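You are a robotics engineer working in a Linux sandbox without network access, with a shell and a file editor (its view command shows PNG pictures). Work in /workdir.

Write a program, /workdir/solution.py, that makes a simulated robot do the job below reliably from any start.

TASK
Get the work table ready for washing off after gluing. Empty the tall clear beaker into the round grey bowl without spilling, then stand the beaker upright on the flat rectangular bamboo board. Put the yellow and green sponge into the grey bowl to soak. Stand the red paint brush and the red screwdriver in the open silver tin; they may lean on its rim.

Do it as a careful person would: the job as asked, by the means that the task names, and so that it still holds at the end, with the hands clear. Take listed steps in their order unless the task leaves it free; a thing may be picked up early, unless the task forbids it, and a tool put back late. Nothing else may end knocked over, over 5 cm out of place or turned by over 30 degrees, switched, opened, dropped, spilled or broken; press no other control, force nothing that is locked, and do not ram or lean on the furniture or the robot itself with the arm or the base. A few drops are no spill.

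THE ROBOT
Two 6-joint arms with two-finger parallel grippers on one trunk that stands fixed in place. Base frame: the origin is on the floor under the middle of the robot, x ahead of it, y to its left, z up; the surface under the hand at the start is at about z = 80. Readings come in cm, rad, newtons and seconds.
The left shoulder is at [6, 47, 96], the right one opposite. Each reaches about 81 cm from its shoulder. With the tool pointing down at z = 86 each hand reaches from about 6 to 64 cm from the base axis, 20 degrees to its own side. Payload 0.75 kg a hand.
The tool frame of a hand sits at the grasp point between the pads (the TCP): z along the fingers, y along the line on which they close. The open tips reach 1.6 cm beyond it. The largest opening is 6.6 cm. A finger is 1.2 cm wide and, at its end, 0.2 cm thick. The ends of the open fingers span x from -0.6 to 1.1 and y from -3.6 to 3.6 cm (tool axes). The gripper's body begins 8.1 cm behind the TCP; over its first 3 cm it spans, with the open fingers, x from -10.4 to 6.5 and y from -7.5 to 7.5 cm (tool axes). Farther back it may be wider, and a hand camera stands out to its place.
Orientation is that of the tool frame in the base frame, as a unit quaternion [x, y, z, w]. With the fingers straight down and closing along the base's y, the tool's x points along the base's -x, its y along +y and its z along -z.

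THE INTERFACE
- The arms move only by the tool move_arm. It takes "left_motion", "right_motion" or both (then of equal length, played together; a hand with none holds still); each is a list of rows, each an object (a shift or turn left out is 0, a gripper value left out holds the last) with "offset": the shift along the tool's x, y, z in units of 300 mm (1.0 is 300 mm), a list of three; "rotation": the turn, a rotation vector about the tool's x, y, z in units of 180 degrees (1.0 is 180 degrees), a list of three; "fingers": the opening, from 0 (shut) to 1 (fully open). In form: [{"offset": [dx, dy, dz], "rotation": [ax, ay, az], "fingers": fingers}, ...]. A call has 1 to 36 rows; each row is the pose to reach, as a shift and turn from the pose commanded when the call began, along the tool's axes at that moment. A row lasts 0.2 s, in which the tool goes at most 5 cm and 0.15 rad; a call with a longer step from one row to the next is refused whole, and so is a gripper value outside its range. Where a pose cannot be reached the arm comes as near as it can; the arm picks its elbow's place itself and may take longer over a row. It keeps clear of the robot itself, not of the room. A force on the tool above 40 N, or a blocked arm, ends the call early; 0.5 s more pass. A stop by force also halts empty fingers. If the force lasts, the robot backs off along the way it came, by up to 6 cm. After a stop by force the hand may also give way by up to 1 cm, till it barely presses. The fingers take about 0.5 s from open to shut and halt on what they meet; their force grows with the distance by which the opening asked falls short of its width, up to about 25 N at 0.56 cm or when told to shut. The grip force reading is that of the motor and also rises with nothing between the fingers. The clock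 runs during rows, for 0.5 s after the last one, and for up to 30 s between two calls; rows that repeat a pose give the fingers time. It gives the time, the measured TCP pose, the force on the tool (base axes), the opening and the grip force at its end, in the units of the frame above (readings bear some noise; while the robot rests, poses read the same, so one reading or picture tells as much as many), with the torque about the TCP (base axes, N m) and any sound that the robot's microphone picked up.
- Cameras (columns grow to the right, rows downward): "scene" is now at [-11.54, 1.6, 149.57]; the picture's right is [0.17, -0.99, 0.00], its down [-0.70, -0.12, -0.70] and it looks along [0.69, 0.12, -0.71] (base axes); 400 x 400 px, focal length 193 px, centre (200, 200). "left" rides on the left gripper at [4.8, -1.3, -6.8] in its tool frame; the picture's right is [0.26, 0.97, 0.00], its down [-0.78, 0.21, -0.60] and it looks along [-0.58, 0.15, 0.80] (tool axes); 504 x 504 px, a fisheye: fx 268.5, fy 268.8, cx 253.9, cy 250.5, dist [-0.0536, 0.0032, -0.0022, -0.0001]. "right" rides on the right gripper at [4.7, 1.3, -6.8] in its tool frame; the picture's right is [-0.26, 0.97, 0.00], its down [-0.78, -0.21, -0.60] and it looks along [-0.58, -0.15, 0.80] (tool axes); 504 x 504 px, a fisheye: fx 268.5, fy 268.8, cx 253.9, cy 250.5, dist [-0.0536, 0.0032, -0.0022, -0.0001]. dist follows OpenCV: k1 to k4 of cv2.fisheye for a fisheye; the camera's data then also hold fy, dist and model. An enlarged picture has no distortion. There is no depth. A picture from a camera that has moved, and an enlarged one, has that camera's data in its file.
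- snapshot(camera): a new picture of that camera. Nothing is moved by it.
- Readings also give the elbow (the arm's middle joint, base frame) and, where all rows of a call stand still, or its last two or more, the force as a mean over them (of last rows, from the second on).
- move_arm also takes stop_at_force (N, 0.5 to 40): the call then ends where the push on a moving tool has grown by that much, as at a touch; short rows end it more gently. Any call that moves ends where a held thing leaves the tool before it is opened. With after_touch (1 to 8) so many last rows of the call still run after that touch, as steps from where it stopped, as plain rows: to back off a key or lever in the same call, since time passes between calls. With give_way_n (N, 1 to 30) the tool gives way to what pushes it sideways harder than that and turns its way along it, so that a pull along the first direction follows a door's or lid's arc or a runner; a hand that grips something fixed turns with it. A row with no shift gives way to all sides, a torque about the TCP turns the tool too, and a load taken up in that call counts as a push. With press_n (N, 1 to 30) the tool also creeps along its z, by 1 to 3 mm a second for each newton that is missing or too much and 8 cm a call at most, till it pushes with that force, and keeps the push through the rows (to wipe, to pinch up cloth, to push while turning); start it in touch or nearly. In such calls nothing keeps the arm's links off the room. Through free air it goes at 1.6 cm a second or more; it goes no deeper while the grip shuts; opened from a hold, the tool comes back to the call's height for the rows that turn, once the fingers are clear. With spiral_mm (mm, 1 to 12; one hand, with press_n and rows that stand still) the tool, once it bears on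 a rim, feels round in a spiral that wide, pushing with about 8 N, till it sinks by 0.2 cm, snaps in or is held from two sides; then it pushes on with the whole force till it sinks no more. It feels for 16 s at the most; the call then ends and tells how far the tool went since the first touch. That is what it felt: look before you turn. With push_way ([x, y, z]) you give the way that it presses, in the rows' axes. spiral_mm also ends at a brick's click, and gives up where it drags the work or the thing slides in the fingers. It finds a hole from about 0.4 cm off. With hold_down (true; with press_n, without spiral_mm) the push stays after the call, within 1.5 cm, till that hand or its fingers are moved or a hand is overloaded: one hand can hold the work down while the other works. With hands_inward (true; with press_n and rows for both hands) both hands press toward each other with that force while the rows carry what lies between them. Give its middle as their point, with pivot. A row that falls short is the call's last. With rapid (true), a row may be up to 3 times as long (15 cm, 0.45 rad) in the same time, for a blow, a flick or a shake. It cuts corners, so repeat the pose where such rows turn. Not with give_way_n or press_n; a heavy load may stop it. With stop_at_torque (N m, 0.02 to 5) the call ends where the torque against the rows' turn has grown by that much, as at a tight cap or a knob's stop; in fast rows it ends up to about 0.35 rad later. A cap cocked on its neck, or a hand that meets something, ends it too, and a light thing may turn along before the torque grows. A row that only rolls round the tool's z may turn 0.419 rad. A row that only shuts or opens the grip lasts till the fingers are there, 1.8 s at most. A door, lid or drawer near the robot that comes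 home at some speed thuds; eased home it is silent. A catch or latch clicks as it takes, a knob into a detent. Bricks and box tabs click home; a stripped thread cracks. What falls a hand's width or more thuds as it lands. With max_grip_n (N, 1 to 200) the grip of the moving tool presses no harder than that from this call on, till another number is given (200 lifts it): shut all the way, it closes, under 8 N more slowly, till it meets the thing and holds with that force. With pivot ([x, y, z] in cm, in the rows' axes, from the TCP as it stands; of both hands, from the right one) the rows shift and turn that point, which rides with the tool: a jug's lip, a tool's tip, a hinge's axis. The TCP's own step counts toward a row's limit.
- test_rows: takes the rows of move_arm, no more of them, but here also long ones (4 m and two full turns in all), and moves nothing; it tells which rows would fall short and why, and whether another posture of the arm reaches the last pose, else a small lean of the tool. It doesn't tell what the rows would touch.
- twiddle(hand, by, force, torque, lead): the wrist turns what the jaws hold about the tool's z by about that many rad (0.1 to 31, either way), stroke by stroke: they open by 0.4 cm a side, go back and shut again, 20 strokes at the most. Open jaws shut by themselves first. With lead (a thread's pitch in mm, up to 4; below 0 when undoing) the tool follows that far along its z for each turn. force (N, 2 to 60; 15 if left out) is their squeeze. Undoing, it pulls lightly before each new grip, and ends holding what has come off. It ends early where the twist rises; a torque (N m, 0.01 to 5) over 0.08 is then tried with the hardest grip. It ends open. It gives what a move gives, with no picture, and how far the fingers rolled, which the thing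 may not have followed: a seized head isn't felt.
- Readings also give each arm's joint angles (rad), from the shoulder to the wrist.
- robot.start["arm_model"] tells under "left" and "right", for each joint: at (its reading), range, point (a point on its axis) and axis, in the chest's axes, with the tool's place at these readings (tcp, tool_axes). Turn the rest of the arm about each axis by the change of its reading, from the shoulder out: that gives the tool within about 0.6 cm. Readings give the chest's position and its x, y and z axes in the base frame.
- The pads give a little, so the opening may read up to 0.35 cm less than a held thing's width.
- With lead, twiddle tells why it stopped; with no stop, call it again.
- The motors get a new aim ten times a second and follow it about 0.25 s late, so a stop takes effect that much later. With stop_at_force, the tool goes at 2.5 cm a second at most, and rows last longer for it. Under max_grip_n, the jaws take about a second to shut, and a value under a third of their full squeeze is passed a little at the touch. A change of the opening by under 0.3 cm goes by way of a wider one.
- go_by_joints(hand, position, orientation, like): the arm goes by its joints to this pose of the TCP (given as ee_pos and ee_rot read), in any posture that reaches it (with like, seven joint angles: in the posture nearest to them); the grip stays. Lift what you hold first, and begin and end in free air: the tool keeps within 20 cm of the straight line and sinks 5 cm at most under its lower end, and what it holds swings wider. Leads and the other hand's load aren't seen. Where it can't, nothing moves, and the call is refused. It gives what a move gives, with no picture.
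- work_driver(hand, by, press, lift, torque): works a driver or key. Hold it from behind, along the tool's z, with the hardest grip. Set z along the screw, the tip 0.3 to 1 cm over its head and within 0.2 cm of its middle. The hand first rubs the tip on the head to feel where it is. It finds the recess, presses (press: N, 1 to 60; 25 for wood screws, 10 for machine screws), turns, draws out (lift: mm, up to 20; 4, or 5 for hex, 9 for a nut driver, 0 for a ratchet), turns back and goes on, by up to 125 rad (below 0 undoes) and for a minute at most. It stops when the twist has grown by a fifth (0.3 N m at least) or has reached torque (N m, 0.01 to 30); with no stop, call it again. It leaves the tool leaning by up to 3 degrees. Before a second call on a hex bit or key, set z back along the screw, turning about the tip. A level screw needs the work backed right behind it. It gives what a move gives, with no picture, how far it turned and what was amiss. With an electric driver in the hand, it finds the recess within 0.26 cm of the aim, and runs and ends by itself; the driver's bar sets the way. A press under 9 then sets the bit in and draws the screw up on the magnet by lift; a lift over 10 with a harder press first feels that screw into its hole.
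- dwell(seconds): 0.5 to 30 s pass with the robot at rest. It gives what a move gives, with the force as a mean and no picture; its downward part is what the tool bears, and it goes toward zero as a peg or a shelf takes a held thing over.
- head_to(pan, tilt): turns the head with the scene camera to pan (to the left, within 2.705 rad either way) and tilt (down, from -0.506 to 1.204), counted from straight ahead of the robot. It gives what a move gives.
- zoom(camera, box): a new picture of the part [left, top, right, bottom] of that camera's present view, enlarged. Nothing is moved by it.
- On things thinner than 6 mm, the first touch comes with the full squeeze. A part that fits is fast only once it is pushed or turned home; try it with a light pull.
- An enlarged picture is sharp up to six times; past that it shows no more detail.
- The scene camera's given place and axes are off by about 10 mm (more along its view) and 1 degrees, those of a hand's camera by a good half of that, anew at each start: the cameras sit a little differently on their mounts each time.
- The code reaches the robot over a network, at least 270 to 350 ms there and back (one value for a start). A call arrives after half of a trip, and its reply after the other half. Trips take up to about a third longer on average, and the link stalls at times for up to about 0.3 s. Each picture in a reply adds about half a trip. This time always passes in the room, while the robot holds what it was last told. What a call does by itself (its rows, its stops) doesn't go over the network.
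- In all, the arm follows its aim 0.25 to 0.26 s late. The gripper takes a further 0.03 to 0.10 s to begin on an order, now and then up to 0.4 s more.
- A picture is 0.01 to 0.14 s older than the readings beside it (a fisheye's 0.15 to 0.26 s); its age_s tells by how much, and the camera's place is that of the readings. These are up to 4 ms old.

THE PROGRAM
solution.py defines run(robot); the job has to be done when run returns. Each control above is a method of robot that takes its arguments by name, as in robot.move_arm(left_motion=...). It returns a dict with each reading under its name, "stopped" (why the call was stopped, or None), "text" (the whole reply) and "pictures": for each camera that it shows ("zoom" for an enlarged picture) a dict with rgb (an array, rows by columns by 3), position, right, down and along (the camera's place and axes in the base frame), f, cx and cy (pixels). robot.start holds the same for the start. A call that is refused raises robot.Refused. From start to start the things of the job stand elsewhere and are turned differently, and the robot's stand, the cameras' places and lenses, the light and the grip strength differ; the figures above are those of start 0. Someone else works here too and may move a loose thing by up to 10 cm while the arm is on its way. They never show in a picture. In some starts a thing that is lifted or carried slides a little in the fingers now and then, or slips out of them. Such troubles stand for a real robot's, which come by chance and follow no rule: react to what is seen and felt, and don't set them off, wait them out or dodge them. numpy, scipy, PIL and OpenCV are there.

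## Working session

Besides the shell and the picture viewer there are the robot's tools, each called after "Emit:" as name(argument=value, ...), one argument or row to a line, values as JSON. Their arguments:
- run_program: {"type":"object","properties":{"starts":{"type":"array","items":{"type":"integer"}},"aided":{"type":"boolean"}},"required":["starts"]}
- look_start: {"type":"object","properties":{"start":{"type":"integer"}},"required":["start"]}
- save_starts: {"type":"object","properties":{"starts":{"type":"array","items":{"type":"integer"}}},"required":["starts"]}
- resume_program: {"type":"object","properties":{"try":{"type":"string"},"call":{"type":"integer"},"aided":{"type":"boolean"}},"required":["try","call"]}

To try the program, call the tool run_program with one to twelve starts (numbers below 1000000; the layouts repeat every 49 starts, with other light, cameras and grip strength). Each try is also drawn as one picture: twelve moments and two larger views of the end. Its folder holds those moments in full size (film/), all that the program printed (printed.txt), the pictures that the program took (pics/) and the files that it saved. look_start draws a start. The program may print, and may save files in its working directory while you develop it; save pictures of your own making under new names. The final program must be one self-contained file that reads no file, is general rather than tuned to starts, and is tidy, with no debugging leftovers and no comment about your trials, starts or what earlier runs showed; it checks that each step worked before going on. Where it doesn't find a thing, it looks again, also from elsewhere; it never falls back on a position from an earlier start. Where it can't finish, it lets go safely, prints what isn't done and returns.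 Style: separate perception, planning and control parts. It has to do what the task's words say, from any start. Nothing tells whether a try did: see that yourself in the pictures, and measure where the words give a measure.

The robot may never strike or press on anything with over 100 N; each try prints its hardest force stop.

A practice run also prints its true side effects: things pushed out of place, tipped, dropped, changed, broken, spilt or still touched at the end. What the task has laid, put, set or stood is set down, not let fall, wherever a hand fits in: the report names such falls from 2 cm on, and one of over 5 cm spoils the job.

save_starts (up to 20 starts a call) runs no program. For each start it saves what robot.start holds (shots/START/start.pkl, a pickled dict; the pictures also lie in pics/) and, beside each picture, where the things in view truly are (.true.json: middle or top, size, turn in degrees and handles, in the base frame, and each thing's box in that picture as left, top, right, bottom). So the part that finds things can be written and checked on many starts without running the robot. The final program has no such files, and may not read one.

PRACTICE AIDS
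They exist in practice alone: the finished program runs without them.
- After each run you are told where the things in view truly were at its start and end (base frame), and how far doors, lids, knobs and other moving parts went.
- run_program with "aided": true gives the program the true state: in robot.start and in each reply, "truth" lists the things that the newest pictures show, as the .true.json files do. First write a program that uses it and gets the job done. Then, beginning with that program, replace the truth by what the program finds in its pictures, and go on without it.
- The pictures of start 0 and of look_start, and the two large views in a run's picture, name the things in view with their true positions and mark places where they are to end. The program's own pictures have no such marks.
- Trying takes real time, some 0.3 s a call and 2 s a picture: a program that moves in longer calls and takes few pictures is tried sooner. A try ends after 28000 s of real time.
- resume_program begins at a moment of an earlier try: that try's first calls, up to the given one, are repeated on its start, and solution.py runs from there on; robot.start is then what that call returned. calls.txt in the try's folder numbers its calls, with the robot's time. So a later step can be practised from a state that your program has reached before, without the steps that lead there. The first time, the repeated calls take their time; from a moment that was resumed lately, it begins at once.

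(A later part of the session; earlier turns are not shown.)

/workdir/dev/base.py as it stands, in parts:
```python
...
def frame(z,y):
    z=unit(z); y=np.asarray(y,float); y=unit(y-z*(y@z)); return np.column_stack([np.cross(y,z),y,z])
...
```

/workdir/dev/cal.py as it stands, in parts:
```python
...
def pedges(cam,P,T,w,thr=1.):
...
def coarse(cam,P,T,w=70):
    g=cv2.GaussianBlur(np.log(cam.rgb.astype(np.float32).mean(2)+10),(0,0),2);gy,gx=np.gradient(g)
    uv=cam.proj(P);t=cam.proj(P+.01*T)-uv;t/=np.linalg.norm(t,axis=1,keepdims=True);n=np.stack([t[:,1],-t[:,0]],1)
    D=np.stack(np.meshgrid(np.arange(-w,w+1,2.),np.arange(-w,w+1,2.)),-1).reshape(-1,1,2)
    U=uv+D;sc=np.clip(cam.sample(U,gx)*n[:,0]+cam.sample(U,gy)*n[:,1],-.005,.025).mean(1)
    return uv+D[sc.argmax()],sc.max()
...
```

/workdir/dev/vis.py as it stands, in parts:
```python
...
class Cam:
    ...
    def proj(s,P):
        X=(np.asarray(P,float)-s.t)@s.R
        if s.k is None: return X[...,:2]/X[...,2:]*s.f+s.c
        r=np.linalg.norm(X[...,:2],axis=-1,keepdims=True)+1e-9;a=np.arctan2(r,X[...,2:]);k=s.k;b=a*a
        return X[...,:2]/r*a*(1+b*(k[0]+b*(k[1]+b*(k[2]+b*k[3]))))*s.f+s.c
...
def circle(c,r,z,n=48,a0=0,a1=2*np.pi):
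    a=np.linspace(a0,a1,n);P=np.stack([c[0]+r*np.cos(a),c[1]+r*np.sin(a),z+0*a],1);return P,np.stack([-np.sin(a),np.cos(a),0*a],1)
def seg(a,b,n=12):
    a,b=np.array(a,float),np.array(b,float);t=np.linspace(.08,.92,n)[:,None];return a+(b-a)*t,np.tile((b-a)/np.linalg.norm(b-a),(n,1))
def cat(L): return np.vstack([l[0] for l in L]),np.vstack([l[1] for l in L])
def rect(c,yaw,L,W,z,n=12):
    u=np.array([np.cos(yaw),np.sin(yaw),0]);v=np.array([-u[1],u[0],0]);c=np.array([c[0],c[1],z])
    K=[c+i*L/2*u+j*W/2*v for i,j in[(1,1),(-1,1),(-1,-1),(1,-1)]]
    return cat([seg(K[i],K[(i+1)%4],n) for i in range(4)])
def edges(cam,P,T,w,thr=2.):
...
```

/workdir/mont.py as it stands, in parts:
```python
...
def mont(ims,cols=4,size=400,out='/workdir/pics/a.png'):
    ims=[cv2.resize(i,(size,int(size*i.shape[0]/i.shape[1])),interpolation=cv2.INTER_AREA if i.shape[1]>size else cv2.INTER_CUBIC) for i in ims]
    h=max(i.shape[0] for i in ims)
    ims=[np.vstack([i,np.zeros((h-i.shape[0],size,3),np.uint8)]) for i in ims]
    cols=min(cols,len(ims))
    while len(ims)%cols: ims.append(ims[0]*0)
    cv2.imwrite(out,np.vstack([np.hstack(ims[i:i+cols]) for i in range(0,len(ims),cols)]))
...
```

```bash
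cd /workdir && cat dev/vis.py dev/cal.py dev/data.py lay.py mont.py
```

```text
import numpy as np, cv2, pickle
from scipy.spatial.transform import Rotation as Rot
from scipy.optimize import least_squares
class Cam:
    def __init__(s,pic,fix=None):
        s.pic=pic;s.rgb=pic['rgb'];s.t=np.array(pic['position'],float)
        s.R=Rot.from_matrix(np.column_stack([pic['right'],pic['down'],pic['along']])).as_matrix()
        if fix is not None: s.t=s.t+s.R@fix[:3];s.R=s.R@Rot.from_rotvec(fix[3:6]).as_matrix()
        s.f=np.array([pic['f'],pic.get('fy',pic['f'])]);s.c=np.array([pic['cx'],pic['cy']])-.5;s.k=pic.get('dist')
        if fix is not None and len(fix)>7: s.f=s.f*(1+fix[7])
    def proj(s,P):
        X=(np.asarray(P,float)-s.t)@s.R
        if s.k is None: return X[...,:2]/X[...,2:]*s.f+s.c
        r=np.linalg.norm(X[...,:2],axis=-1,keepdims=True)+1e-9;a=np.arctan2(r,X[...,2:]);k=s.k;b=a*a
        return X[...,:2]/r*a*(1+b*(k[0]+b*(k[1]+b*(k[2]+b*k[3]))))*s.f+s.c
    def ray(s,uv):
        m=(np.asarray(uv,float)-s.c)/s.f
        if s.k is None: d=np.concatenate([m,np.ones(m.shape[:-1]+(1,))],-1)
        else:
            r=np.linalg.norm(m,axis=-1,keepdims=True)+1e-9;a=r.copy();k=s.k
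            for _ in range(12): b=a*a;a=r/(1+b*(k[0]+b*(k[1]+b*(k[2]+b*k[3]))))
            d=np.concatenate([m/r*np.sin(a),np.cos(a)],-1)
        d=d@s.R.T;return d/np.linalg.norm(d,axis=-1,keepdims=True)
    def onz(s,uv,z):
        d=s.ray(uv);return s.t+d*(z-s.t[2])/d[...,2:]
    def sample(s,uv,img=None):
        uv=uv.astype(np.float32);return cv2.remap(s.rgb if img is None else img,uv[...,0],uv[...,1],cv2.INTER_LINEAR)
    def top(s,x0,x1,y0,y1,z,res):
        X,Y=np.meshgrid(np.arange(x1,x0,-res),np.arange(y1,y0,-res),indexing='ij')
        return s.sample(s.proj(np.stack([X,Y,X*0+z],-1)))
def circle(c,r,z,n=48,a0=0,a1=2*np.pi):
    a=np.linspace(a0,a1,n);P=np.stack([c[0]+r*np.cos(a),c[1]+r*np.sin(a),z+0*a],1);return P,np.stack([-np.sin(a),np.cos(a),0*a],1)
def seg(a,b,n=12):
    a,b=np.array(a,float),np.array(b,float);t=np.linspace(.08,.92,n)[:,None];return a+(b-a)*t,np.tile((b-a)/np.linalg.norm(b-a),(n,1))
def cat(L): return np.vstack([l[0] for l in L]),np.vstack([l[1] for l in L])
def rect(c,yaw,L,W,z,n=12):
    u=np.array([np.cos(yaw),np.sin(yaw),0]);v=np.array([-u[1],u[0],0]);c=np.array([c[0],c[1],z])
    K=[c+i*L/2*u+j*W/2*v for i,j in[(1,1),(-1,1),(-1,-1),(1,-1)]]
    return cat([seg(K[i],K[(i+1)%4],n) for i in range(4)])
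def edges(cam,P,T,w,thr=2.):
    uv=cam.proj(P);t=cam.proj(P+.01*T)-uv;t/=np.linalg.norm(t,axis=1,keepdims=True);n=np.stack([t[:,1],-t[:,0]],1)
    if 'sm' not in cam.pic: cam.pic['sm']=cv2.GaussianBlur(cam.rgb.astype(np.float32),(0,0),.8)
    s=np.arange(-w-1,w+1.01,.5)
    prof=sum(cam.sample(uv[:,None]+s[None,:,None]*n[:,None]+k*t[:,None],cam.pic['sm']) for k in(-2,0,2))/3
    g=np.linalg.norm(prof[:,2:]-prof[:,:-2],axis=2);s=s[1:-1]
    i=np.argmax(g[:,1:-1]*np.exp(-.5*(s[1:-1]/w)**2),1)+1;r=np.arange(len(P))
    a,b,c=g[r,i-1],g[r,i],g[r,i+1];d=s[i]+.5*np.clip(.5*(a-c)/np.minimum(a-2*b+c,-1e-6),-1,1)
    H,W=cam.rgb.shape[:2]
    ok=(b>thr)&(uv.min(1)>w+4)&(uv[:,0]<W-w-4)&(uv[:,1]<H-w-4)
    return uv+d[:,None]*n,n,ok
def draw(im,uv,col=(255,0,255),k=1):
    for p in uv:
        if np.abs(p).max()<5000: cv2.circle(im,tuple(np.round(((p+.5)*k-.5)*8).astype(int).tolist()),6,col,-1,cv2.LINE_AA,3)
import sys;sys.path[:0]=['/workdir','/workdir/dev']
from vis import *
from mont import mont
def pedges(cam,P,T,w,thr=1.):
    uv=cam.proj(P);t=cam.proj(P+.01*T)-uv;t/=np.linalg.norm(t,axis=1,keepdims=True);n=np.stack([t[:,1],-t[:,0]],1)
    if 'gr' not in cam.pic: cam.pic['gr']=cv2.GaussianBlur(cam.rgb.astype(np.float32).mean(2),(0,0),.8)
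    s=np.arange(-w-1,w+1.01,.5)
    prof=sum(cam.sample(uv[:,None]+s[None,:,None]*n[:,None]+k*t[:,None],cam.pic['gr']) for k in(-3,-1,1,3))/4
    g=prof[:,2:]-prof[:,:-2];s=s[1:-1]
    i=np.argmax(g[:,1:-1]*np.exp(-.5*(s[1:-1]/w)**2),1)+1;r=np.arange(len(P))
    a,b,c=g[r,i-1],g[r,i],g[r,i+1];d=s[i]+.5*np.clip(.5*(a-c)/np.minimum(a-2*b+c,-1e-6),-1,1)
    H,W=cam.rgb.shape[:2]
    ok=(b>thr)&(uv.min(1)>w+4)&(uv[:,0]<W-w-4)&(uv[:,1]<H-w-4)
    return uv+d[:,None]*n,n,ok
G0=np.array([10.2,14.42,5.45,17.85,4.3,87.0, 20,14,81.9,7.0,3.62])
def plate(side,G):
    h,d,t,e,bw,bz=G[:6];z=84.;k=d-h
    S=[((6+h,47-k,z),(6+k,47-h,z)),((6+k,47-h,z),(6-k,47-h,z)),((6-k,47-h,z),(6-d+t,47-t,z)),((6-d+t,47-t,z),(-11,47-t,z)),((e,30,83.3),(e,46,83.3)),((-3,47-bw,bz),(-11,47-bw,bz))]
    P,T=cat([seg(b,a) for a,b in S])
    if side<0: P=P*[1,-1,1];T=T*[-1,1,-1]
    return P,T
def coarse(cam,P,T,w=70):
    g=cv2.GaussianBlur(np.log(cam.rgb.astype(np.float32).mean(2)+10),(0,0),2);gy,gx=np.gradient(g)
    uv=cam.proj(P);t=cam.proj(P+.01*T)-uv;t/=np.linalg.norm(t,axis=1,keepdims=True);n=np.stack([t[:,1],-t[:,0]],1)
    D=np.stack(np.meshgrid(np.arange(-w,w+1,2.),np.arange(-w,w+1,2.)),-1).reshape(-1,1,2)
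    U=uv+D;sc=np.clip(cam.sample(U,gx)*n[:,0]+cam.sample(U,gy)*n[:,1],-.005,.025).mean(1)
    return uv+D[sc.argmax()],sc.max()
pr=np.array([1,1,2,.02,.02,.02])
def platecal(log,G):
    B=[e['pic'] for e in log if e['tag']=='base'];M=[plate(1,G),plate(-1,G)]
    U=[coarse(Cam(p),*m) for p,m in zip(B,M)]
    x=least_squares(lambda x:np.concatenate([(Cam(p,x).proj(m[0])-u[0]).mean(0)/2 for p,m,u in zip(B,M,U)]+[x/pr]),np.zeros(6),x_scale=pr).x
    for w in(8,4,2):
        O=[(p,m[0])+pedges(Cam(p,x),*m,w) for p,m in zip(B,M)]
        res=lambda x:np.concatenate([((Cam(p,x).proj(P)-uv)*n).sum(1)[ok] for p,P,uv,n,ok in O]+[x/pr*.2])
        x=least_squares(res,x,x_scale=pr,loss='cauchy',f_scale=w/4).x
    print([u[1].round(3) for u in U],x[:3].round(2),np.degrees(x[3:]).round(2),np.median(np.abs(res(x))).round(2))
    for p,P,uv,n,ok in O: print('   ',[round(float(np.median(a[o])),2) if o.any() else None for a,o in zip(((Cam(p,x).proj(P)-uv)*n).sum(1).reshape(-1,12),ok.reshape(-1,12))])
    return x
def objfit(log,x,G):
    T=log[0]['T'];Z={e['tag']:e['pic'] for e in log if e['tag'] in T}
    for n,m,y0 in[('bamboo panel',lambda y:rect(y,y[2],y[3],y[4],G[8]),[np.radians(T['bamboo panel']['yaw']),20,14]),('grey water bowl',lambda y:circle(y,y[2],86),[7]),('brush tin',lambda y:circle(y,y[2],88.5),[3.6])]:
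        y=np.array(T[n]['centre'][:2]+y0,float);y0=y.copy();cam=Cam(Z[n],x)
        for w in(10,5,2):
            uv,nn,ok=edges(cam,*m(y),w,5);y=least_squares(lambda y:((cam.proj(m(y)[0])-uv)*nn).sum(1)[ok],y,loss='cauchy',f_scale=w/4).x
        print('   ',n,(y-y0).round(2))
if __name__=='__main__':
    for d in sys.argv[1:]:
        log=pickle.load(open(d+'/log.pkl','rb'));x=platecal(log,G0);np.save(d+'/cal.npy',x);objfit(log,x,G0)
import sys;sys.path[:0]=['/workdir','/workdir/dev']
import glob,json,cv2,numpy as np,os,pickle
from lay import things
N=['tall plastic beaker','grey water bowl','bamboo panel','sponge','paint brush','brush tin','red screwdriver']
def pic(f):
    p=json.load(open(f[:-4]+'.json'));p['rgb']=cv2.imread(f)[...,::-1].copy();p['file']=f;return p
def fake(d):
    if os.path.exists(d+'/log.pkl'): return pickle.load(open(d+'/log.pkl','rb'))
    Z=sorted(glob.glob(d+'/pics/*zoom.png'));s=int(d.split('start')[-1])%49
    return [dict(tag='truth',T=things(s)),dict(tag='wide',pic=pic(sorted(glob.glob(d+'/pics/*scene.png'))[1]))]+[dict(tag=t,pic=pic(f)) for t,f in zip(['base']*2+['mosaic']*4+N,Z)]
import json,pickle,glob
import numpy as np
def things(s):
    T={}
    for c in ['scene','left','right']:
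        for t in json.load(open(f'shots/{s}/pics/000_{c}.true.json'))['things']:
            T.setdefault(t['name'],t)
    return T
if __name__=='__main__':
  for s in range(40):
    T=things(s)
    d=pickle.load(open(f'shots/{s}/start.pkl','rb'))
    print(s,'L',d['left_ee_pos'],'R',d['right_ee_pos'],'head',d['head pan, tilt'],d['chest position'])
    for n,t in T.items():
        print('    ',n,t['centre'],t.get('size',t.get('corners')),t.get('yaw'),t.get('handles',''))
import sys,cv2,numpy as np
def mont(ims,cols=4,size=400,out='/workdir/pics/a.png'):
    ims=[cv2.resize(i,(size,int(size*i.shape[0]/i.shape[1])),interpolation=cv2.INTER_AREA if i.shape[1]>size else cv2.INTER_CUBIC) for i in ims]
    h=max(i.shape[0] for i in ims)
    ims=[np.vstack([i,np.zeros((h-i.shape[0],size,3),np.uint8)]) for i in ims]
    cols=min(cols,len(ims))
    while len(ims)%cols: ims.append(ims[0]*0)
    cv2.imwrite(out,np.vstack([np.hstack(ims[i:i+cols]) for i in range(0,len(ims),cols)]))
if __name__=='__main__':
    ims=[]
    for f in sys.argv[3:]:
        i=cv2.imread(f);cv2.putText(i,f.split('/')[-1][:-4],(3,14),0,.5,(255,0,255),1);ims.append(i)
    mont(ims,int(sys.argv[1]),int(sys.argv[2]))
```

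```bash
cd /workdir && cat dev/e4.py dev/e5.py dev/e6.py dev/handerr.py; ls runs/010_start101 runs/010_start101/pics; python3 mont.py 6 300 runs/010_start101/pics/*.png
```

```text
def run(robot):
    T=truth(robot.start);LOG.append(dict(tag='truth',T=T))
    L=Arm2(robot,'left');R=Arm2(robot,'right')
    park(L);park(R)
    head(robot,0,1.0);f=zoom_at.cam['f']
    for y in(40,-40): zoom_at(robot,[-1,y,83],int(f*.36),'base')
    for y in(45,15,-15,-45): zoom_at(robot,[46,y,80],int(f*.24),'mosaic')
    for n in ['tall plastic beaker','grey water bowl','bamboo panel','sponge','paint brush','brush tin','red screwdriver']:
        zoom_at(robot,T[n]['centre'],33,n)
    def show(tag,P=None):
        r=zoom_at(robot,L.p+[0,0,-4] if P is None else P,33,tag,L);t=truth(r).get('tall plastic beaker')
        if t: print('   ',tag,t['centre'],t['tilt'],t['foot_top_z'],'in tool',(L.R.T@(np.array(t['centre'])-L.p)).round(1),{k:v for k,v in t.items() if k not in('name','centre','size','yaw','tilt','foot_top_z','box')})
    b=np.array(T['tall plastic beaker']['centre']);w=np.array(T['grey water bowl']['centre']);bd=np.array(T['bamboo panel']['centre'])
    back=b[0]>36
    roll=90 if back else 0
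    R0=radial('left',b,0,roll);off=-4.35*R0[:,1]
    g=np.array([*(b+off)[:2],90.3])
    L.goq(ik('left',g+[0,0,7],R0),fingers=.6);snap(robot,'left','pre',L)
    L.go(g,step=1);L.go();snap(robot,'left','at',L);show('at')
    L.go(fingers=0);L.go();show('shut')
    L.go(g+[0,0,10],step=1);show('up');snap(robot,'left','up',L)
    lip=np.array([0,8.85,-1.7]) if back else np.array([4.5,4.35,-1.7])
    u=unit((w-sh('left'))*[1,1,0])
    for tilt,h,d,turn in[(45,19,2,.05),(60,15.5,2.5,.04),(70,13.5,2.5,.02),(80,12,2.5,.012),(90,12,2,.012),(100,12.5,2,.02),(106,13.5,2,.02),(90,13,2,.05),(60,15.5,2,.05),(45,19,2,.05)]:
        Rr=radial('left',w,tilt,roll);P=np.array([w[0],w[1],80+h])+d*u
        L.go(P-Rr@lip,Rr,step=1.,turn=turn)
        if turn<.05: show('t%d'%tilt,P)
        if tilt in(80,106): snap(robot,'left','t',L)
    R0=radial('left',bd,0,roll);g=np.array([*(bd-4.35*R0[:,1])[:2],92.2])
    L.goq(ik('left',g+[0,0,8],R0),step=1.,turn=.05)
    L.go(g+[0,0,1.5],step=1);show('low')
    for k in range(4): L.go(L.gp-[0,0,.5],step=.25);show('d')
    L.go(fingers=.5);L.go();show('open')
    L.go(g+[0,0,8]);show('end')
    save()
def run(robot):
    T=truth(robot.start);LOG.append(dict(tag='truth',T=T))
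    L=Arm2(robot,'left');R=Arm2(robot,'right');L.quiet=R.quiet=True
    park(L);park(R)
    head(robot,0,1.0);f=zoom_at.cam['f']
    for y in(40,-40): zoom_at(robot,[-1,y,83],int(f*.36),'base')
    for y in(45,15,-15,-45): zoom_at(robot,[46,y,80],int(f*.24),'mosaic')
    for n in ['tall plastic beaker','grey water bowl','bamboo panel','sponge','paint brush','brush tin','red screwdriver']:
        zoom_at(robot,T[n]['centre'],33,n)
    for A in(L,R):
        for fi in(0,.5,1):
            A.go(fingers=fi);snap(robot,A.side,'fingers',A)
    def show(A,n,tag,hand=False):
        r=snap(robot,A.side,tag,A) if hand else zoom_at(robot,A.p+[0,0,-2],33,tag,A);t=truth(r).get(n)
        if t: print(tag,t['centre'],t.get('tilt'),t.get('foot_top_z',t.get('top_z')),'tool',(A.R.T@(np.array(t['centre'])-A.p)).round(1),'z',A.p[2],round(A.gp[2],1),'w',A.w,A.r[A.side+'_grasp_force'],A.F[2])
    def near(A,p,Rr):
        q=ik(A.side,p,Rr,np.array([0,0,0,0,0,0]));q2=ik(A.side,p,Rr)
        if abs(q[3])>1.57: q=q2
        if abs(q[3])>1.57: q=q*[1,1,1,1,-1,1]-np.array([0,0,0,np.sign(q[3]),0,np.sign(q[5])])*np.pi
        return q
    sp=T['sponge'];C=np.array(sp['corners'])[:,:2];e=max([C[1]-C[0],C[2]-C[1]],key=np.linalg.norm);c=np.array(sp['centre'])
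    if e@(c-sh('left'))[:2]<0:e=-e
    R0=rz(np.degrees(np.arctan2(e[1],e[0])))@DOWN
    # soft pinch from above
    g=np.array([*c[:2],82.6]);L.goq(near(L,g+[0,0,18],R0));L.go(g+[0,0,4]);show(L,'sponge','over sponge',True);L.go(fingers=.6)
    L.go(g,step=.4);show(L,'sponge','pressed',True);L.go(fingers=0);L.go();show(L,'sponge','pinched',True);L.go(g+[0,0,3],step=.5);show(L,'sponge','lifted');L.go(g+[0,0,1.5],step=.5);L.go(fingers=1);L.go(g+[0,0,4])
    c=np.array(truth(snap(robot,'left'))['sponge']['centre'])
    g=np.array([*c[:2],82.4])+.5*R0[:,1];L.go(g+[0,0,3]);L.go(g,step=.4);show(L,'sponge','down',True);L.go(fingers=0,max_grip_n=10);L.go();show(L,'sponge','10N',True);L.go(fingers=0,max_grip_n=200);L.go();show(L,'sponge','shut',True)
    L.go(g+[0,0,12],step=1);show(L,'sponge','up')
    w=np.array(T['grey water bowl']['centre']);R1=radial('left',w);L.goq(near(L,w+[0,0,12],R1));L.go(w+[0,0,0],step=.7);show(L,'sponge','in');L.go(fingers=1);L.go();show(L,'sponge','open',True);L.go(w+[0,0,12]);show(L,'sponge','out');park(L)
    t=np.array(T['brush tin']['centre'])
    for n,back,half,lean,foot in(('paint brush',5.0,8.25,15,.3),('red screwdriver',4.9,6.75,10,-1.8)):
        a=np.radians(T[n]['yaw']);u=np.array([np.cos(a),np.sin(a),0]);g=np.array(T[n]['centre'])-back*u;g[2]=81.5
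        R0=rz(T[n]['yaw']+180)@DOWN
        R.goq(near(R,g+[0,0,20],R0),fingers=.65);R.go(g+[0,0,4]);show(R,n,'over '+n,True);R.go(g,step=.4);show(R,n,'at');R.go(fingers=0);R.go();show(R,n,'shut',True)
        R.go(g+[0,0,18],step=1.5);show(R,n,'up',True)
        R1=radial('right',t,90-lean);d=unit((t-sh('right'))*[1,1,0]);tip=np.array([t[0],t[1],80.4])+foot*d;p=tip-(back+half)*R1[:,0]-.8*R1[:,2]
        R.goq(near(R,p+[0,0,10]-foot*d,R1));show(R,n,'above');R.go(p+[0,0,7],step=1);R.go(p+[0,0,1],step=.7);show(R,n,'low');R.go(p,step=.3);show(R,n,'in');R.go(fingers=.5);R.go();show(R,n,'open')
        R.go(R.gp-6*R1[:,2]);show(R,n,'out');R.go(R.gp+[0,0,10])
    park(R);zoom_at(robot,t,33,'end');zoom_at(robot,w,33,'end')
    save()
def run(robot):
    T=truth(robot.start);LOG.append(dict(tag='truth',T=T))
    L=Arm2(robot,'left');R=Arm2(robot,'right');L.quiet=R.quiet=True
    park(L);park(R)
    head(robot,0,1.0);f=zoom_at.cam['f'];T.update({t['name']:t for t in LOG[-1]['truth']})
    for y in(40,-40): zoom_at(robot,[2,y,83],int(f*.33),'base')
    for y in(45,15,-15,-45): zoom_at(robot,[49,y,80],int(f*.25),'mosaic')
    for n in ['tall plastic beaker','grey water bowl','bamboo panel','sponge','paint brush','brush tin','red screwdriver']:
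        zoom_at(robot,T[n]['centre'],33,n)
    for A in(L,R):
        for fi in(.5,1):
            A.go(fingers=fi);A.go();snap(robot,A.side,'fingers',A)
    zoom_at(robot,[0,0,80],33,'none')
    save()
import sys;sys.path[:0]=['/workdir','/workdir/dev']
from cal import *
ims=[]
for d in sys.argv[1:]:
    log=pickle.load(open(d+'/log.pkl','rb'));x=np.load(d+'/cal.npy');T=log[0]['T']
    mos=[Cam(e['pic'],x) for e in log if e['tag']=='mosaic']
    b=T['bamboo panel'];w=T['grey water bowl']['centre'];t=T['brush tin']['centre'];sp=T['sponge']
    C=np.array(sp['corners'])[:,:2];e=max([C[1]-C[0],C[2]-C[1]],key=np.linalg.norm)
    P,Tn=cat([rect(b['centre'],np.radians(b['yaw']),20,14,81.9),circle(w,7.1,86),circle(t,3.5,88.5),rect(sp['centre'],np.arctan2(e[1],e[0]),9,6,83.2),seg([w[0]-24.77,-70,80],[w[0]-24.77,70,80],100),seg([17.85,-50,83.3],[17.85,50,83.3],50)])
    ref=[]
    for n,off,col in(('paint brush',-3.5,0),('red screwdriver',-2.8,0),('sponge',0,1),('bamboo panel',0,2),('brush tin',0,3)):
        c=np.array(T[n]['centre'],float);a=np.radians(T[n].get('yaw',np.degrees(np.arctan2(e[1],e[0]))));u=np.array([np.cos(a),np.sin(a),0]);c[2]=T[n].get('top_z',None) or T[n]['foot_top_z'][1]
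        r={0:7,1:6,2:13,3:4.5}[col];G=c+off*u+np.random.uniform(-r,r,(200,3))*[1,1,0];ref.append(G)
    ref.append(np.array([w[0]-24.77,0,80])+np.random.uniform(-1,1,(300,3))*[3,55,0])
    G=np.vstack(ref);col=np.zeros((len(G),3))
    for c in mos:
        uv=c.proj(G);ok=(uv.min(1)>0)&(uv.max(1)<399);col[ok]=c.sample(uv[None])[0][ok]
    print(d)
    for e in log:
        if e['tag'].startswith('over'):
            side='left' if e['tag'][5:] in('tall plastic beaker','bamboo panel','sponge') else 'right'
            rd=e['read'];p=np.array(rd[side+'_ee_pos']);R=Rot.from_quat(rd[side+'_ee_rot']).as_matrix()
            if R[2,2]>-.8: continue
            pic=e['pic'];best=None
            fm=[f['pic']['rgb'] for f in log if f['tag'].startswith('over') and (f['tag'][5:] in('tall plastic beaker','bamboo panel','sponge'))==(side=='left')]
            free=cv2.erode((np.max(fm,0).mean(2)>110).astype(np.uint8),np.ones((7,7)))
            y=np.zeros(6);pr=np.array([.7,.7,.7,.06,.06,.06])
            for sg in(12,6,3):
                sm=cv2.GaussianBlur(pic['rgb'].astype(np.float32)*free[...,None],(0,0),sg)/(cv2.GaussianBlur(free.astype(np.float32),(0,0),sg)[...,None]+1e-4);ok=Cam(pic,y).sample(Cam(pic,y).proj(G)[None],free)[0]>0
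                def res(y):
                    c=Cam(pic,y);a=c.sample(c.proj(G[ok])[None],sm)[0];b=col[ok];return np.concatenate([((a-a.mean(0))/a.std()-(b-b.mean(0))/b.std()).ravel(),y/pr*sg/3])
                y=least_squares(res,y,x_scale=pr,jac=lambda y:np.stack([(res(y+h)-res(y-h))/2/h.sum() for h in np.diag(pr*.1)],1)).x
            for ww in(6,3,2):
                uv,n,ok=edges(Cam(pic,y),P,Tn,ww,5);ok&=Cam(pic).sample(uv[None],free)[0]>0
                res=lambda y:np.concatenate([((Cam(pic,y).proj(P)-uv)*n).sum(1)[ok],y/pr])
                y=least_squares(res,y,x_scale=pr,loss='cauchy',f_scale=ww/4).x
            c0,c1=Cam(pic),Cam(pic,y);dR=c1.R@c0.R.T;pt=c1.t+dR@(p-c0.t)
            print(side[0],np.delete(rd[side+'_joint angles'],2).round(1),'dTCP',(pt-p).round(1),'tool',(R.T@(pt-p)).round(1),'rot world',np.degrees(Rot.from_matrix(dR).as_rotvec()).round(1),'tool',np.degrees(R.T@Rot.from_matrix(dR).as_rotvec()).round(1),np.median(np.abs(res(y))).round(2),ok.sum())
        if e['tag']=='tips' and len(ims)<8:
            rd=e['read'];side='left' if len(ims)<6 else 'right';p=np.array(rd[side+'_ee_pos']);R=Rot.from_quat(rd[side+'_ee_rot']).as_matrix()
            im=e['pic']['rgb'][...,::-1].copy();K=cat([seg([-.6,s*3.4,1.6],[1.1,s*3.4,1.6],8) for s in(1,-1)]+[seg([0,0,0],[0,0,-20],30),seg([0,-7.5,-9],[0,7.5,-9],30)])[0]
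            draw(im,Cam(e['pic'],x).proj(p+K@R.T));ims.append(im)
mont(ims)
runs/010_start101:
calls.txt
film
film.png
log.pkl
pics
printed.txt
solution.py

runs/010_start101/pics:
000_left.json
000_left.png
000_right.json
000_right.png
000_scene.json
000_scene.png
005_scene.json
005_scene.png
006_zoom.json
006_zoom.png
007_zoom.json
007_zoom.png
008_zoom.json
008_zoom.png
009_zoom.json
009_zoom.png
010_zoom.json
010_zoom.png
011_zoom.json
011_zoom.png
012_zoom.json
012_zoom.png
013_zoom.json
013_zoom.png
014_zoom.json
014_zoom.png
015_zoom.json
015_zoom.png
016_zoom.json
016_zoom.png
017_zoom.json
017_zoom.png
019_zoom.json
019_zoom.png
022_left.json
022_left.png
026_left.json
026_left.png
029_right.json
029_right.png
033_right.json
033_right.png
034_zoom.json
034_zoom.png
```

View /workdir/pics/a.png

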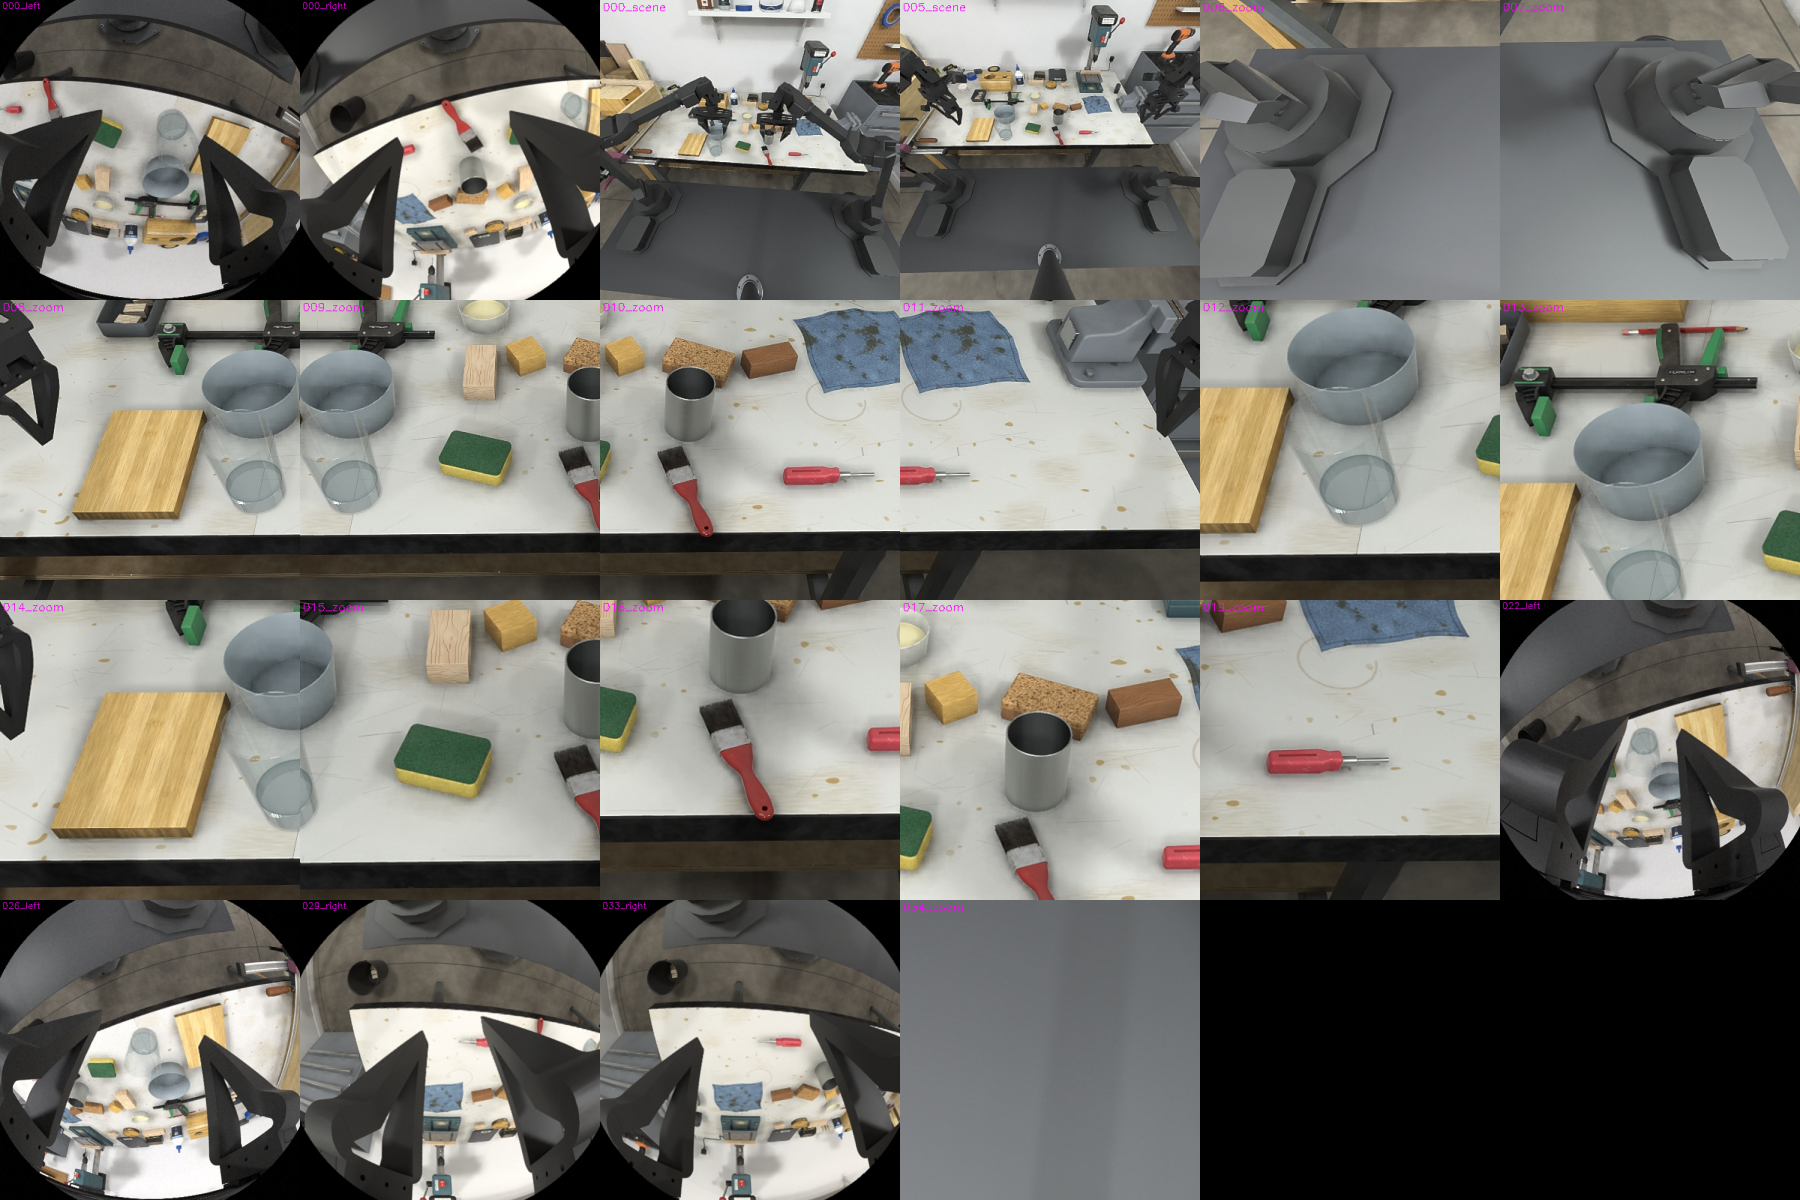

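```bash
cd /workdir && cat > dev/joint.py <<'EOF'
import sys;sys.path[:0]=['/workdir','/workdir/dev']
from cal import *
import glob
def plate2(side,G):
    h,d,t,e,by,bz,z=G[:7];k=d-h
    S=[((6+h,47-k,z),(6+k,47-h,z)),((6+k,47-h,z),(6-k,47-h,z)),((6-k,47-h,z),(6-d+t,47-t,z)),((6-d+t,47-t,z),(-11,47-t,z)),((e,28,83.3),(e,44,83.3)),((-2,by,bz),(-11,by,bz))]
    P,T=cat([seg(b,a) for a,b in S])
    if side<0: P=P*[1,-1,1];T=T*[-1,1,-1]
    return P,T
G=np.array([10.2,14.42,5.45,17.85,44.0,87.0,84., 20,14,7.1,3.5])
def pc(log,G):
    B=[e['pic'] for e in log if e['tag']=='base'];M=[plate2(1,G),plate2(-1,G)]
    U=[coarse(Cam(p),*m) for p,m in zip(B,M)]
    x=least_squares(lambda x:np.concatenate([(Cam(p,x).proj(m[0])-u[0]).mean(0)/2 for p,m,u in zip(B,M,U)]+[x/pr]),np.zeros(6),x_scale=pr).x
    for w in(8,4,2):
        O=[(p,m[0])+pedges(Cam(p,x),*m,w) for p,m in zip(B,M)]
        res=lambda x:np.concatenate([((Cam(p,x).proj(P)-uv)*n).sum(1)[ok] for p,P,uv,n,ok in O]+[x/pr*.2])
        x=least_squares(res,x,x_scale=pr,loss='cauchy',f_scale=w/4).x
    return x,O
def models(T,G):
    b=T['bamboo panel']
    return {'bamboo panel':lambda d:rect(np.array(b['centre'][:2])+d,np.radians(b['yaw']),G[7],G[8],81.9),'grey water bowl':lambda d:circle(np.array(T['grey water bowl']['centre'][:2])+d,G[9],86),'brush tin':lambda d:circle(np.array(T['brush tin']['centre'][:2])+d,G[10],88.5)}
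logs=[pickle.load(open(f,'rb')) for f in sorted(glob.glob('runs/010*/log.pkl'))]
for it in range(3):
    D=[];E=[]
    for log in logs:
        x,O=pc(log,G);T=log[0]['T'];Z={e['tag']:e['pic'] for e in log if e['tag'] in T};ob=[];er=[]
        for n,m in models(T,G).items():
            cam=Cam(Z[n],x);y=np.zeros(2)
            for w in(12,6,3,2):
                uv,nn,ok=edges(cam,*m(y),w,5);y=least_squares(lambda y:((cam.proj(m(y)[0])-uv)*nn).sum(1)[ok],y,loss='cauchy',f_scale=w/4).x
            ob.append((n,Z[n],uv,nn,ok));er+=list(y)
        D.append((x,O,T,ob));E.append(er)
        if it!=1: print(np.round(er,2),x[:3].round(1),np.degrees(x[3:]).round(1))
    print('mean',np.mean(E,0).round(2),'sd',np.std(E,0).round(2))
    if it==2: break
    def res(v):
        g=v[:len(G)];r=[(g-G)*.5]
        for i,(x0,O,T,ob) in enumerate(D):
            x=v[len(G)+6*i:][:6];M=models(T,g)
            for s,(p,P,uv,n,ok) in zip((1,-1),O): r.append(((Cam(p,x).proj(plate2(s,g)[0])-uv)*n).sum(1)[ok])
            for n,p,uv,nn,ok in ob: r.append(((Cam(p,x).proj(M[n](np.zeros(2))[0])-uv)*nn).sum(1)[ok]*.5)
        return np.concatenate(r)
    o=least_squares(res,np.concatenate([G]+[d[0] for d in D]),x_scale=np.concatenate([G*0+1]+[pr]*len(D)),loss='cauchy',f_scale=.4,max_nfev=25)
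    G=o.x[:len(G)];print('G',G.round(3),np.median(np.abs(o.fun)))
EOF
time python3 dev/joint.py
```

```text
[ 0.02  0.02  0.2   0.06 -0.03 -0.01] [-0.2  0.5 -2.8] [0.6 1.  0.5]
[ 0.02  0.01  0.26  0.06 -0.06 -0.04] [-0.5  1.   0.7] [ 0.6  0.6 -0.9]
[ 0.1   0.09  0.35  0.15  0.2  -0.03] [0.  1.3 0.7] [ 0.2  0.2 -0.5]
[ 0.02  0.01  0.21  0.08  0.01 -0.  ] [-0.3 -0.6  0.6] [0.3 1.1 0.4]
[ 0.02 -0.01  0.28  0.11  0.16  0.  ] [0.1 1.3 1.2] [ 0.5  0.2 -0.7]
[-0.13 -0.11  0.04  0.03 -0.03  0.04] [-0.   0.2 -1.1] [ 0.6 -0.  -0.8]
[ 0.14  0.14  0.49  0.27  0.28 -0.05] [-0.7  1.1  3.4] [ 1.1 -0.3  0.5]
[ 0.03 -0.    0.24  0.13  0.16 -0.01] [0.5 0.2 0.7] [-0.2  0.3  1.1]
[ 0.1   0.05  0.31  0.11  0.05 -0.02] [-0.4  0.8 -0.9] [ 0.3 -0.1  0.1]
[ 0.07  0.02  0.27  0.11  0.06 -0.02] [-0.2  0.9  0.1] [0.9 0.3 0.5]
[ 0.01  0.02  0.17  0.03 -0.06 -0.01] [-0.2 -0.7  1.3] [-0.6  1.3 -0.2]
[0.03 0.01 0.28 0.12 0.13 0.  ] [0.1 0.6 0.9] [ 1.  -0.1 -0.2]
mean [ 0.04  0.02  0.26  0.11  0.07 -0.01] sd [0.06 0.06 0.1  0.06 0.11 0.02]
G [10.233 14.447  5.497 17.851 42.909 88.907 84.411 19.965 13.971  7.093
  3.474] 0.09279582334382838
mean [-0.03 -0.    0.11  0.05 -0.01  0.01] sd [0.04 0.02 0.03 0.02 0.03 0.01]
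G [10.237 14.451  5.5   17.855 42.879 88.962 84.426 19.964 13.969  7.089
  3.474] 0.0920791330701177
[-0.06 -0.02  0.05  0.03 -0.05  0.02] [-0.4 -0.1 -2.9] [0.2 1.1 0.5]
[-0.02  0.01  0.11  0.05 -0.01  0.  ] [-0.8  0.3  0.6] [ 0.2  0.8 -1. ]
[-0.06 -0.03  0.09  0.04 -0.06  0.02] [0.  0.5 0.6] [-0.3  0.2 -0.5]
[-0.    0.02  0.16  0.07  0.02  0.01] [-0.4 -1.2  0.4] [-0.1  1.1  0.4]
[-0.01  0.    0.11  0.04 -0.01  0.01] [0.2 0.5 1.1] [-0.   0.1 -0.7]
[-0.03 -0.01  0.07  0.03 -0.06  0.02] [ 0.2 -0.4 -1.2] [ 0.2 -0.2 -0.8]
[-0.   -0.    0.1   0.06  0.    0.01] [-0.9  0.2  3.3] [ 0.5 -0.1  0.5]
[-0.02  0.01  0.14  0.08 -0.    0.  ] [ 0.7 -0.5  0.6] [-0.7  0.1  1.1]
[ 0.    0.01  0.09  0.04  0.   -0.02] [-0.5  0.1 -0.9] [-0.2 -0.1  0.1]
[-0.   -0.01  0.1   0.04  0.02  0.01] [-0.4  0.2 -0. ] [0.5 0.4 0.4]
[-0.14 -0.04  0.1   0.05  0.06  0.03] [-0.5 -1.2  1.2] [-0.9  1.5 -0.2]
[-0.01  0.01  0.11  0.05 -0.01 -0.01] [ 0.2 -0.2  0.8] [ 0.5 -0.2 -0.1]
mean [-0.03 -0.01  0.1   0.05 -0.01  0.01] sd [0.04 0.02 0.03 0.01 0.03 0.01]
real	0m20.567s
user	0m23.052s
sys	0m0.423s
```

```bash
cd /workdir && mkdir -p src && cat > src/a_geometry.py <<'EOF'
"""Clear the gluing table: empty the beaker, soak the sponge, stand the two tools in the tin.

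Lengths are in cm, angles in rad, places in the robot's base frame.
Parts: geometry and models, perception, planning, control, and the job itself.
"""
from dataclasses import dataclass, field, replace
from itertools import product

import cv2
import numpy as np
from scipy.optimize import least_squares
from scipy.spatial.transform import Rotation

# ======================================================================================
# Geometry and models
# ======================================================================================

TABLE = 80.0
DEG = np.pi / 180
UP = np.array([0.0, 0.0, 1.0])


class Trouble(Exception):
    """A step did not go as planned; the message tells what was seen or felt."""


def unit(v):
    v = np.asarray(v, float)
    return v / (np.linalg.norm(v, axis=-1, keepdims=True) + 1e-12)


def heading(angle):
    return np.array([np.cos(angle), np.sin(angle), 0.0])


def bearing(v):
    return float(np.arctan2(v[1], v[0]))


def wrap(angle, period=2 * np.pi):
    return (angle + period / 2) % period - period / 2


def at_height(point, z):
    return np.array([point[0], point[1], z], float)


def rot_x(a):
    c, s = np.cos(a), np.sin(a)
    return np.array([[1, 0, 0], [0, c, -s], [0, s, c]])


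def rot_y(a):
    c, s = np.cos(a), np.sin(a)
    return np.array([[c, 0, s], [0, 1, 0], [-s, 0, c]])


def rot_z(a):
    c, s = np.cos(a), np.sin(a)
    return np.array([[c, -s, 0], [s, c, 0], [0, 0, 1]])


def tipped(toward, angle):
    """The turn that tips an upright thing's top by an angle toward a compass direction."""
    return rot_z(toward) @ rot_y(angle) @ rot_z(-toward)


def turn_of(vector):
    return cv2.Rodrigues(np.asarray(vector, float))[0]


def vector_of(turn):
    return cv2.Rodrigues(np.ascontiguousarray(turn))[0].ravel()
EOF
cat > dev/t1.py <<'EOF'
import sys;sys.path[:0]=['/workdir','/workdir/dev']
import pickle,glob,cv2,numpy as np
from mont import mont
ims=[]
for s in(50,53):
    log=pickle.load(open(f'runs/008_start{s}/log.pkl','rb'))
    for e in log:
        if e['tag'] in('grey water bowl','at','up','t70','t106','low','end','pre') and 'pic' in e:
            im=e['pic']['rgb'][...,::-1].copy();cv2.putText(im,e['tag'],(3,14),0,.5,(255,0,255),1);ims.append(im)
mont(ims[9:]+ims[8:9],5,380)
EOF
python3 dev/t1.py
```

```text
(no output)
```

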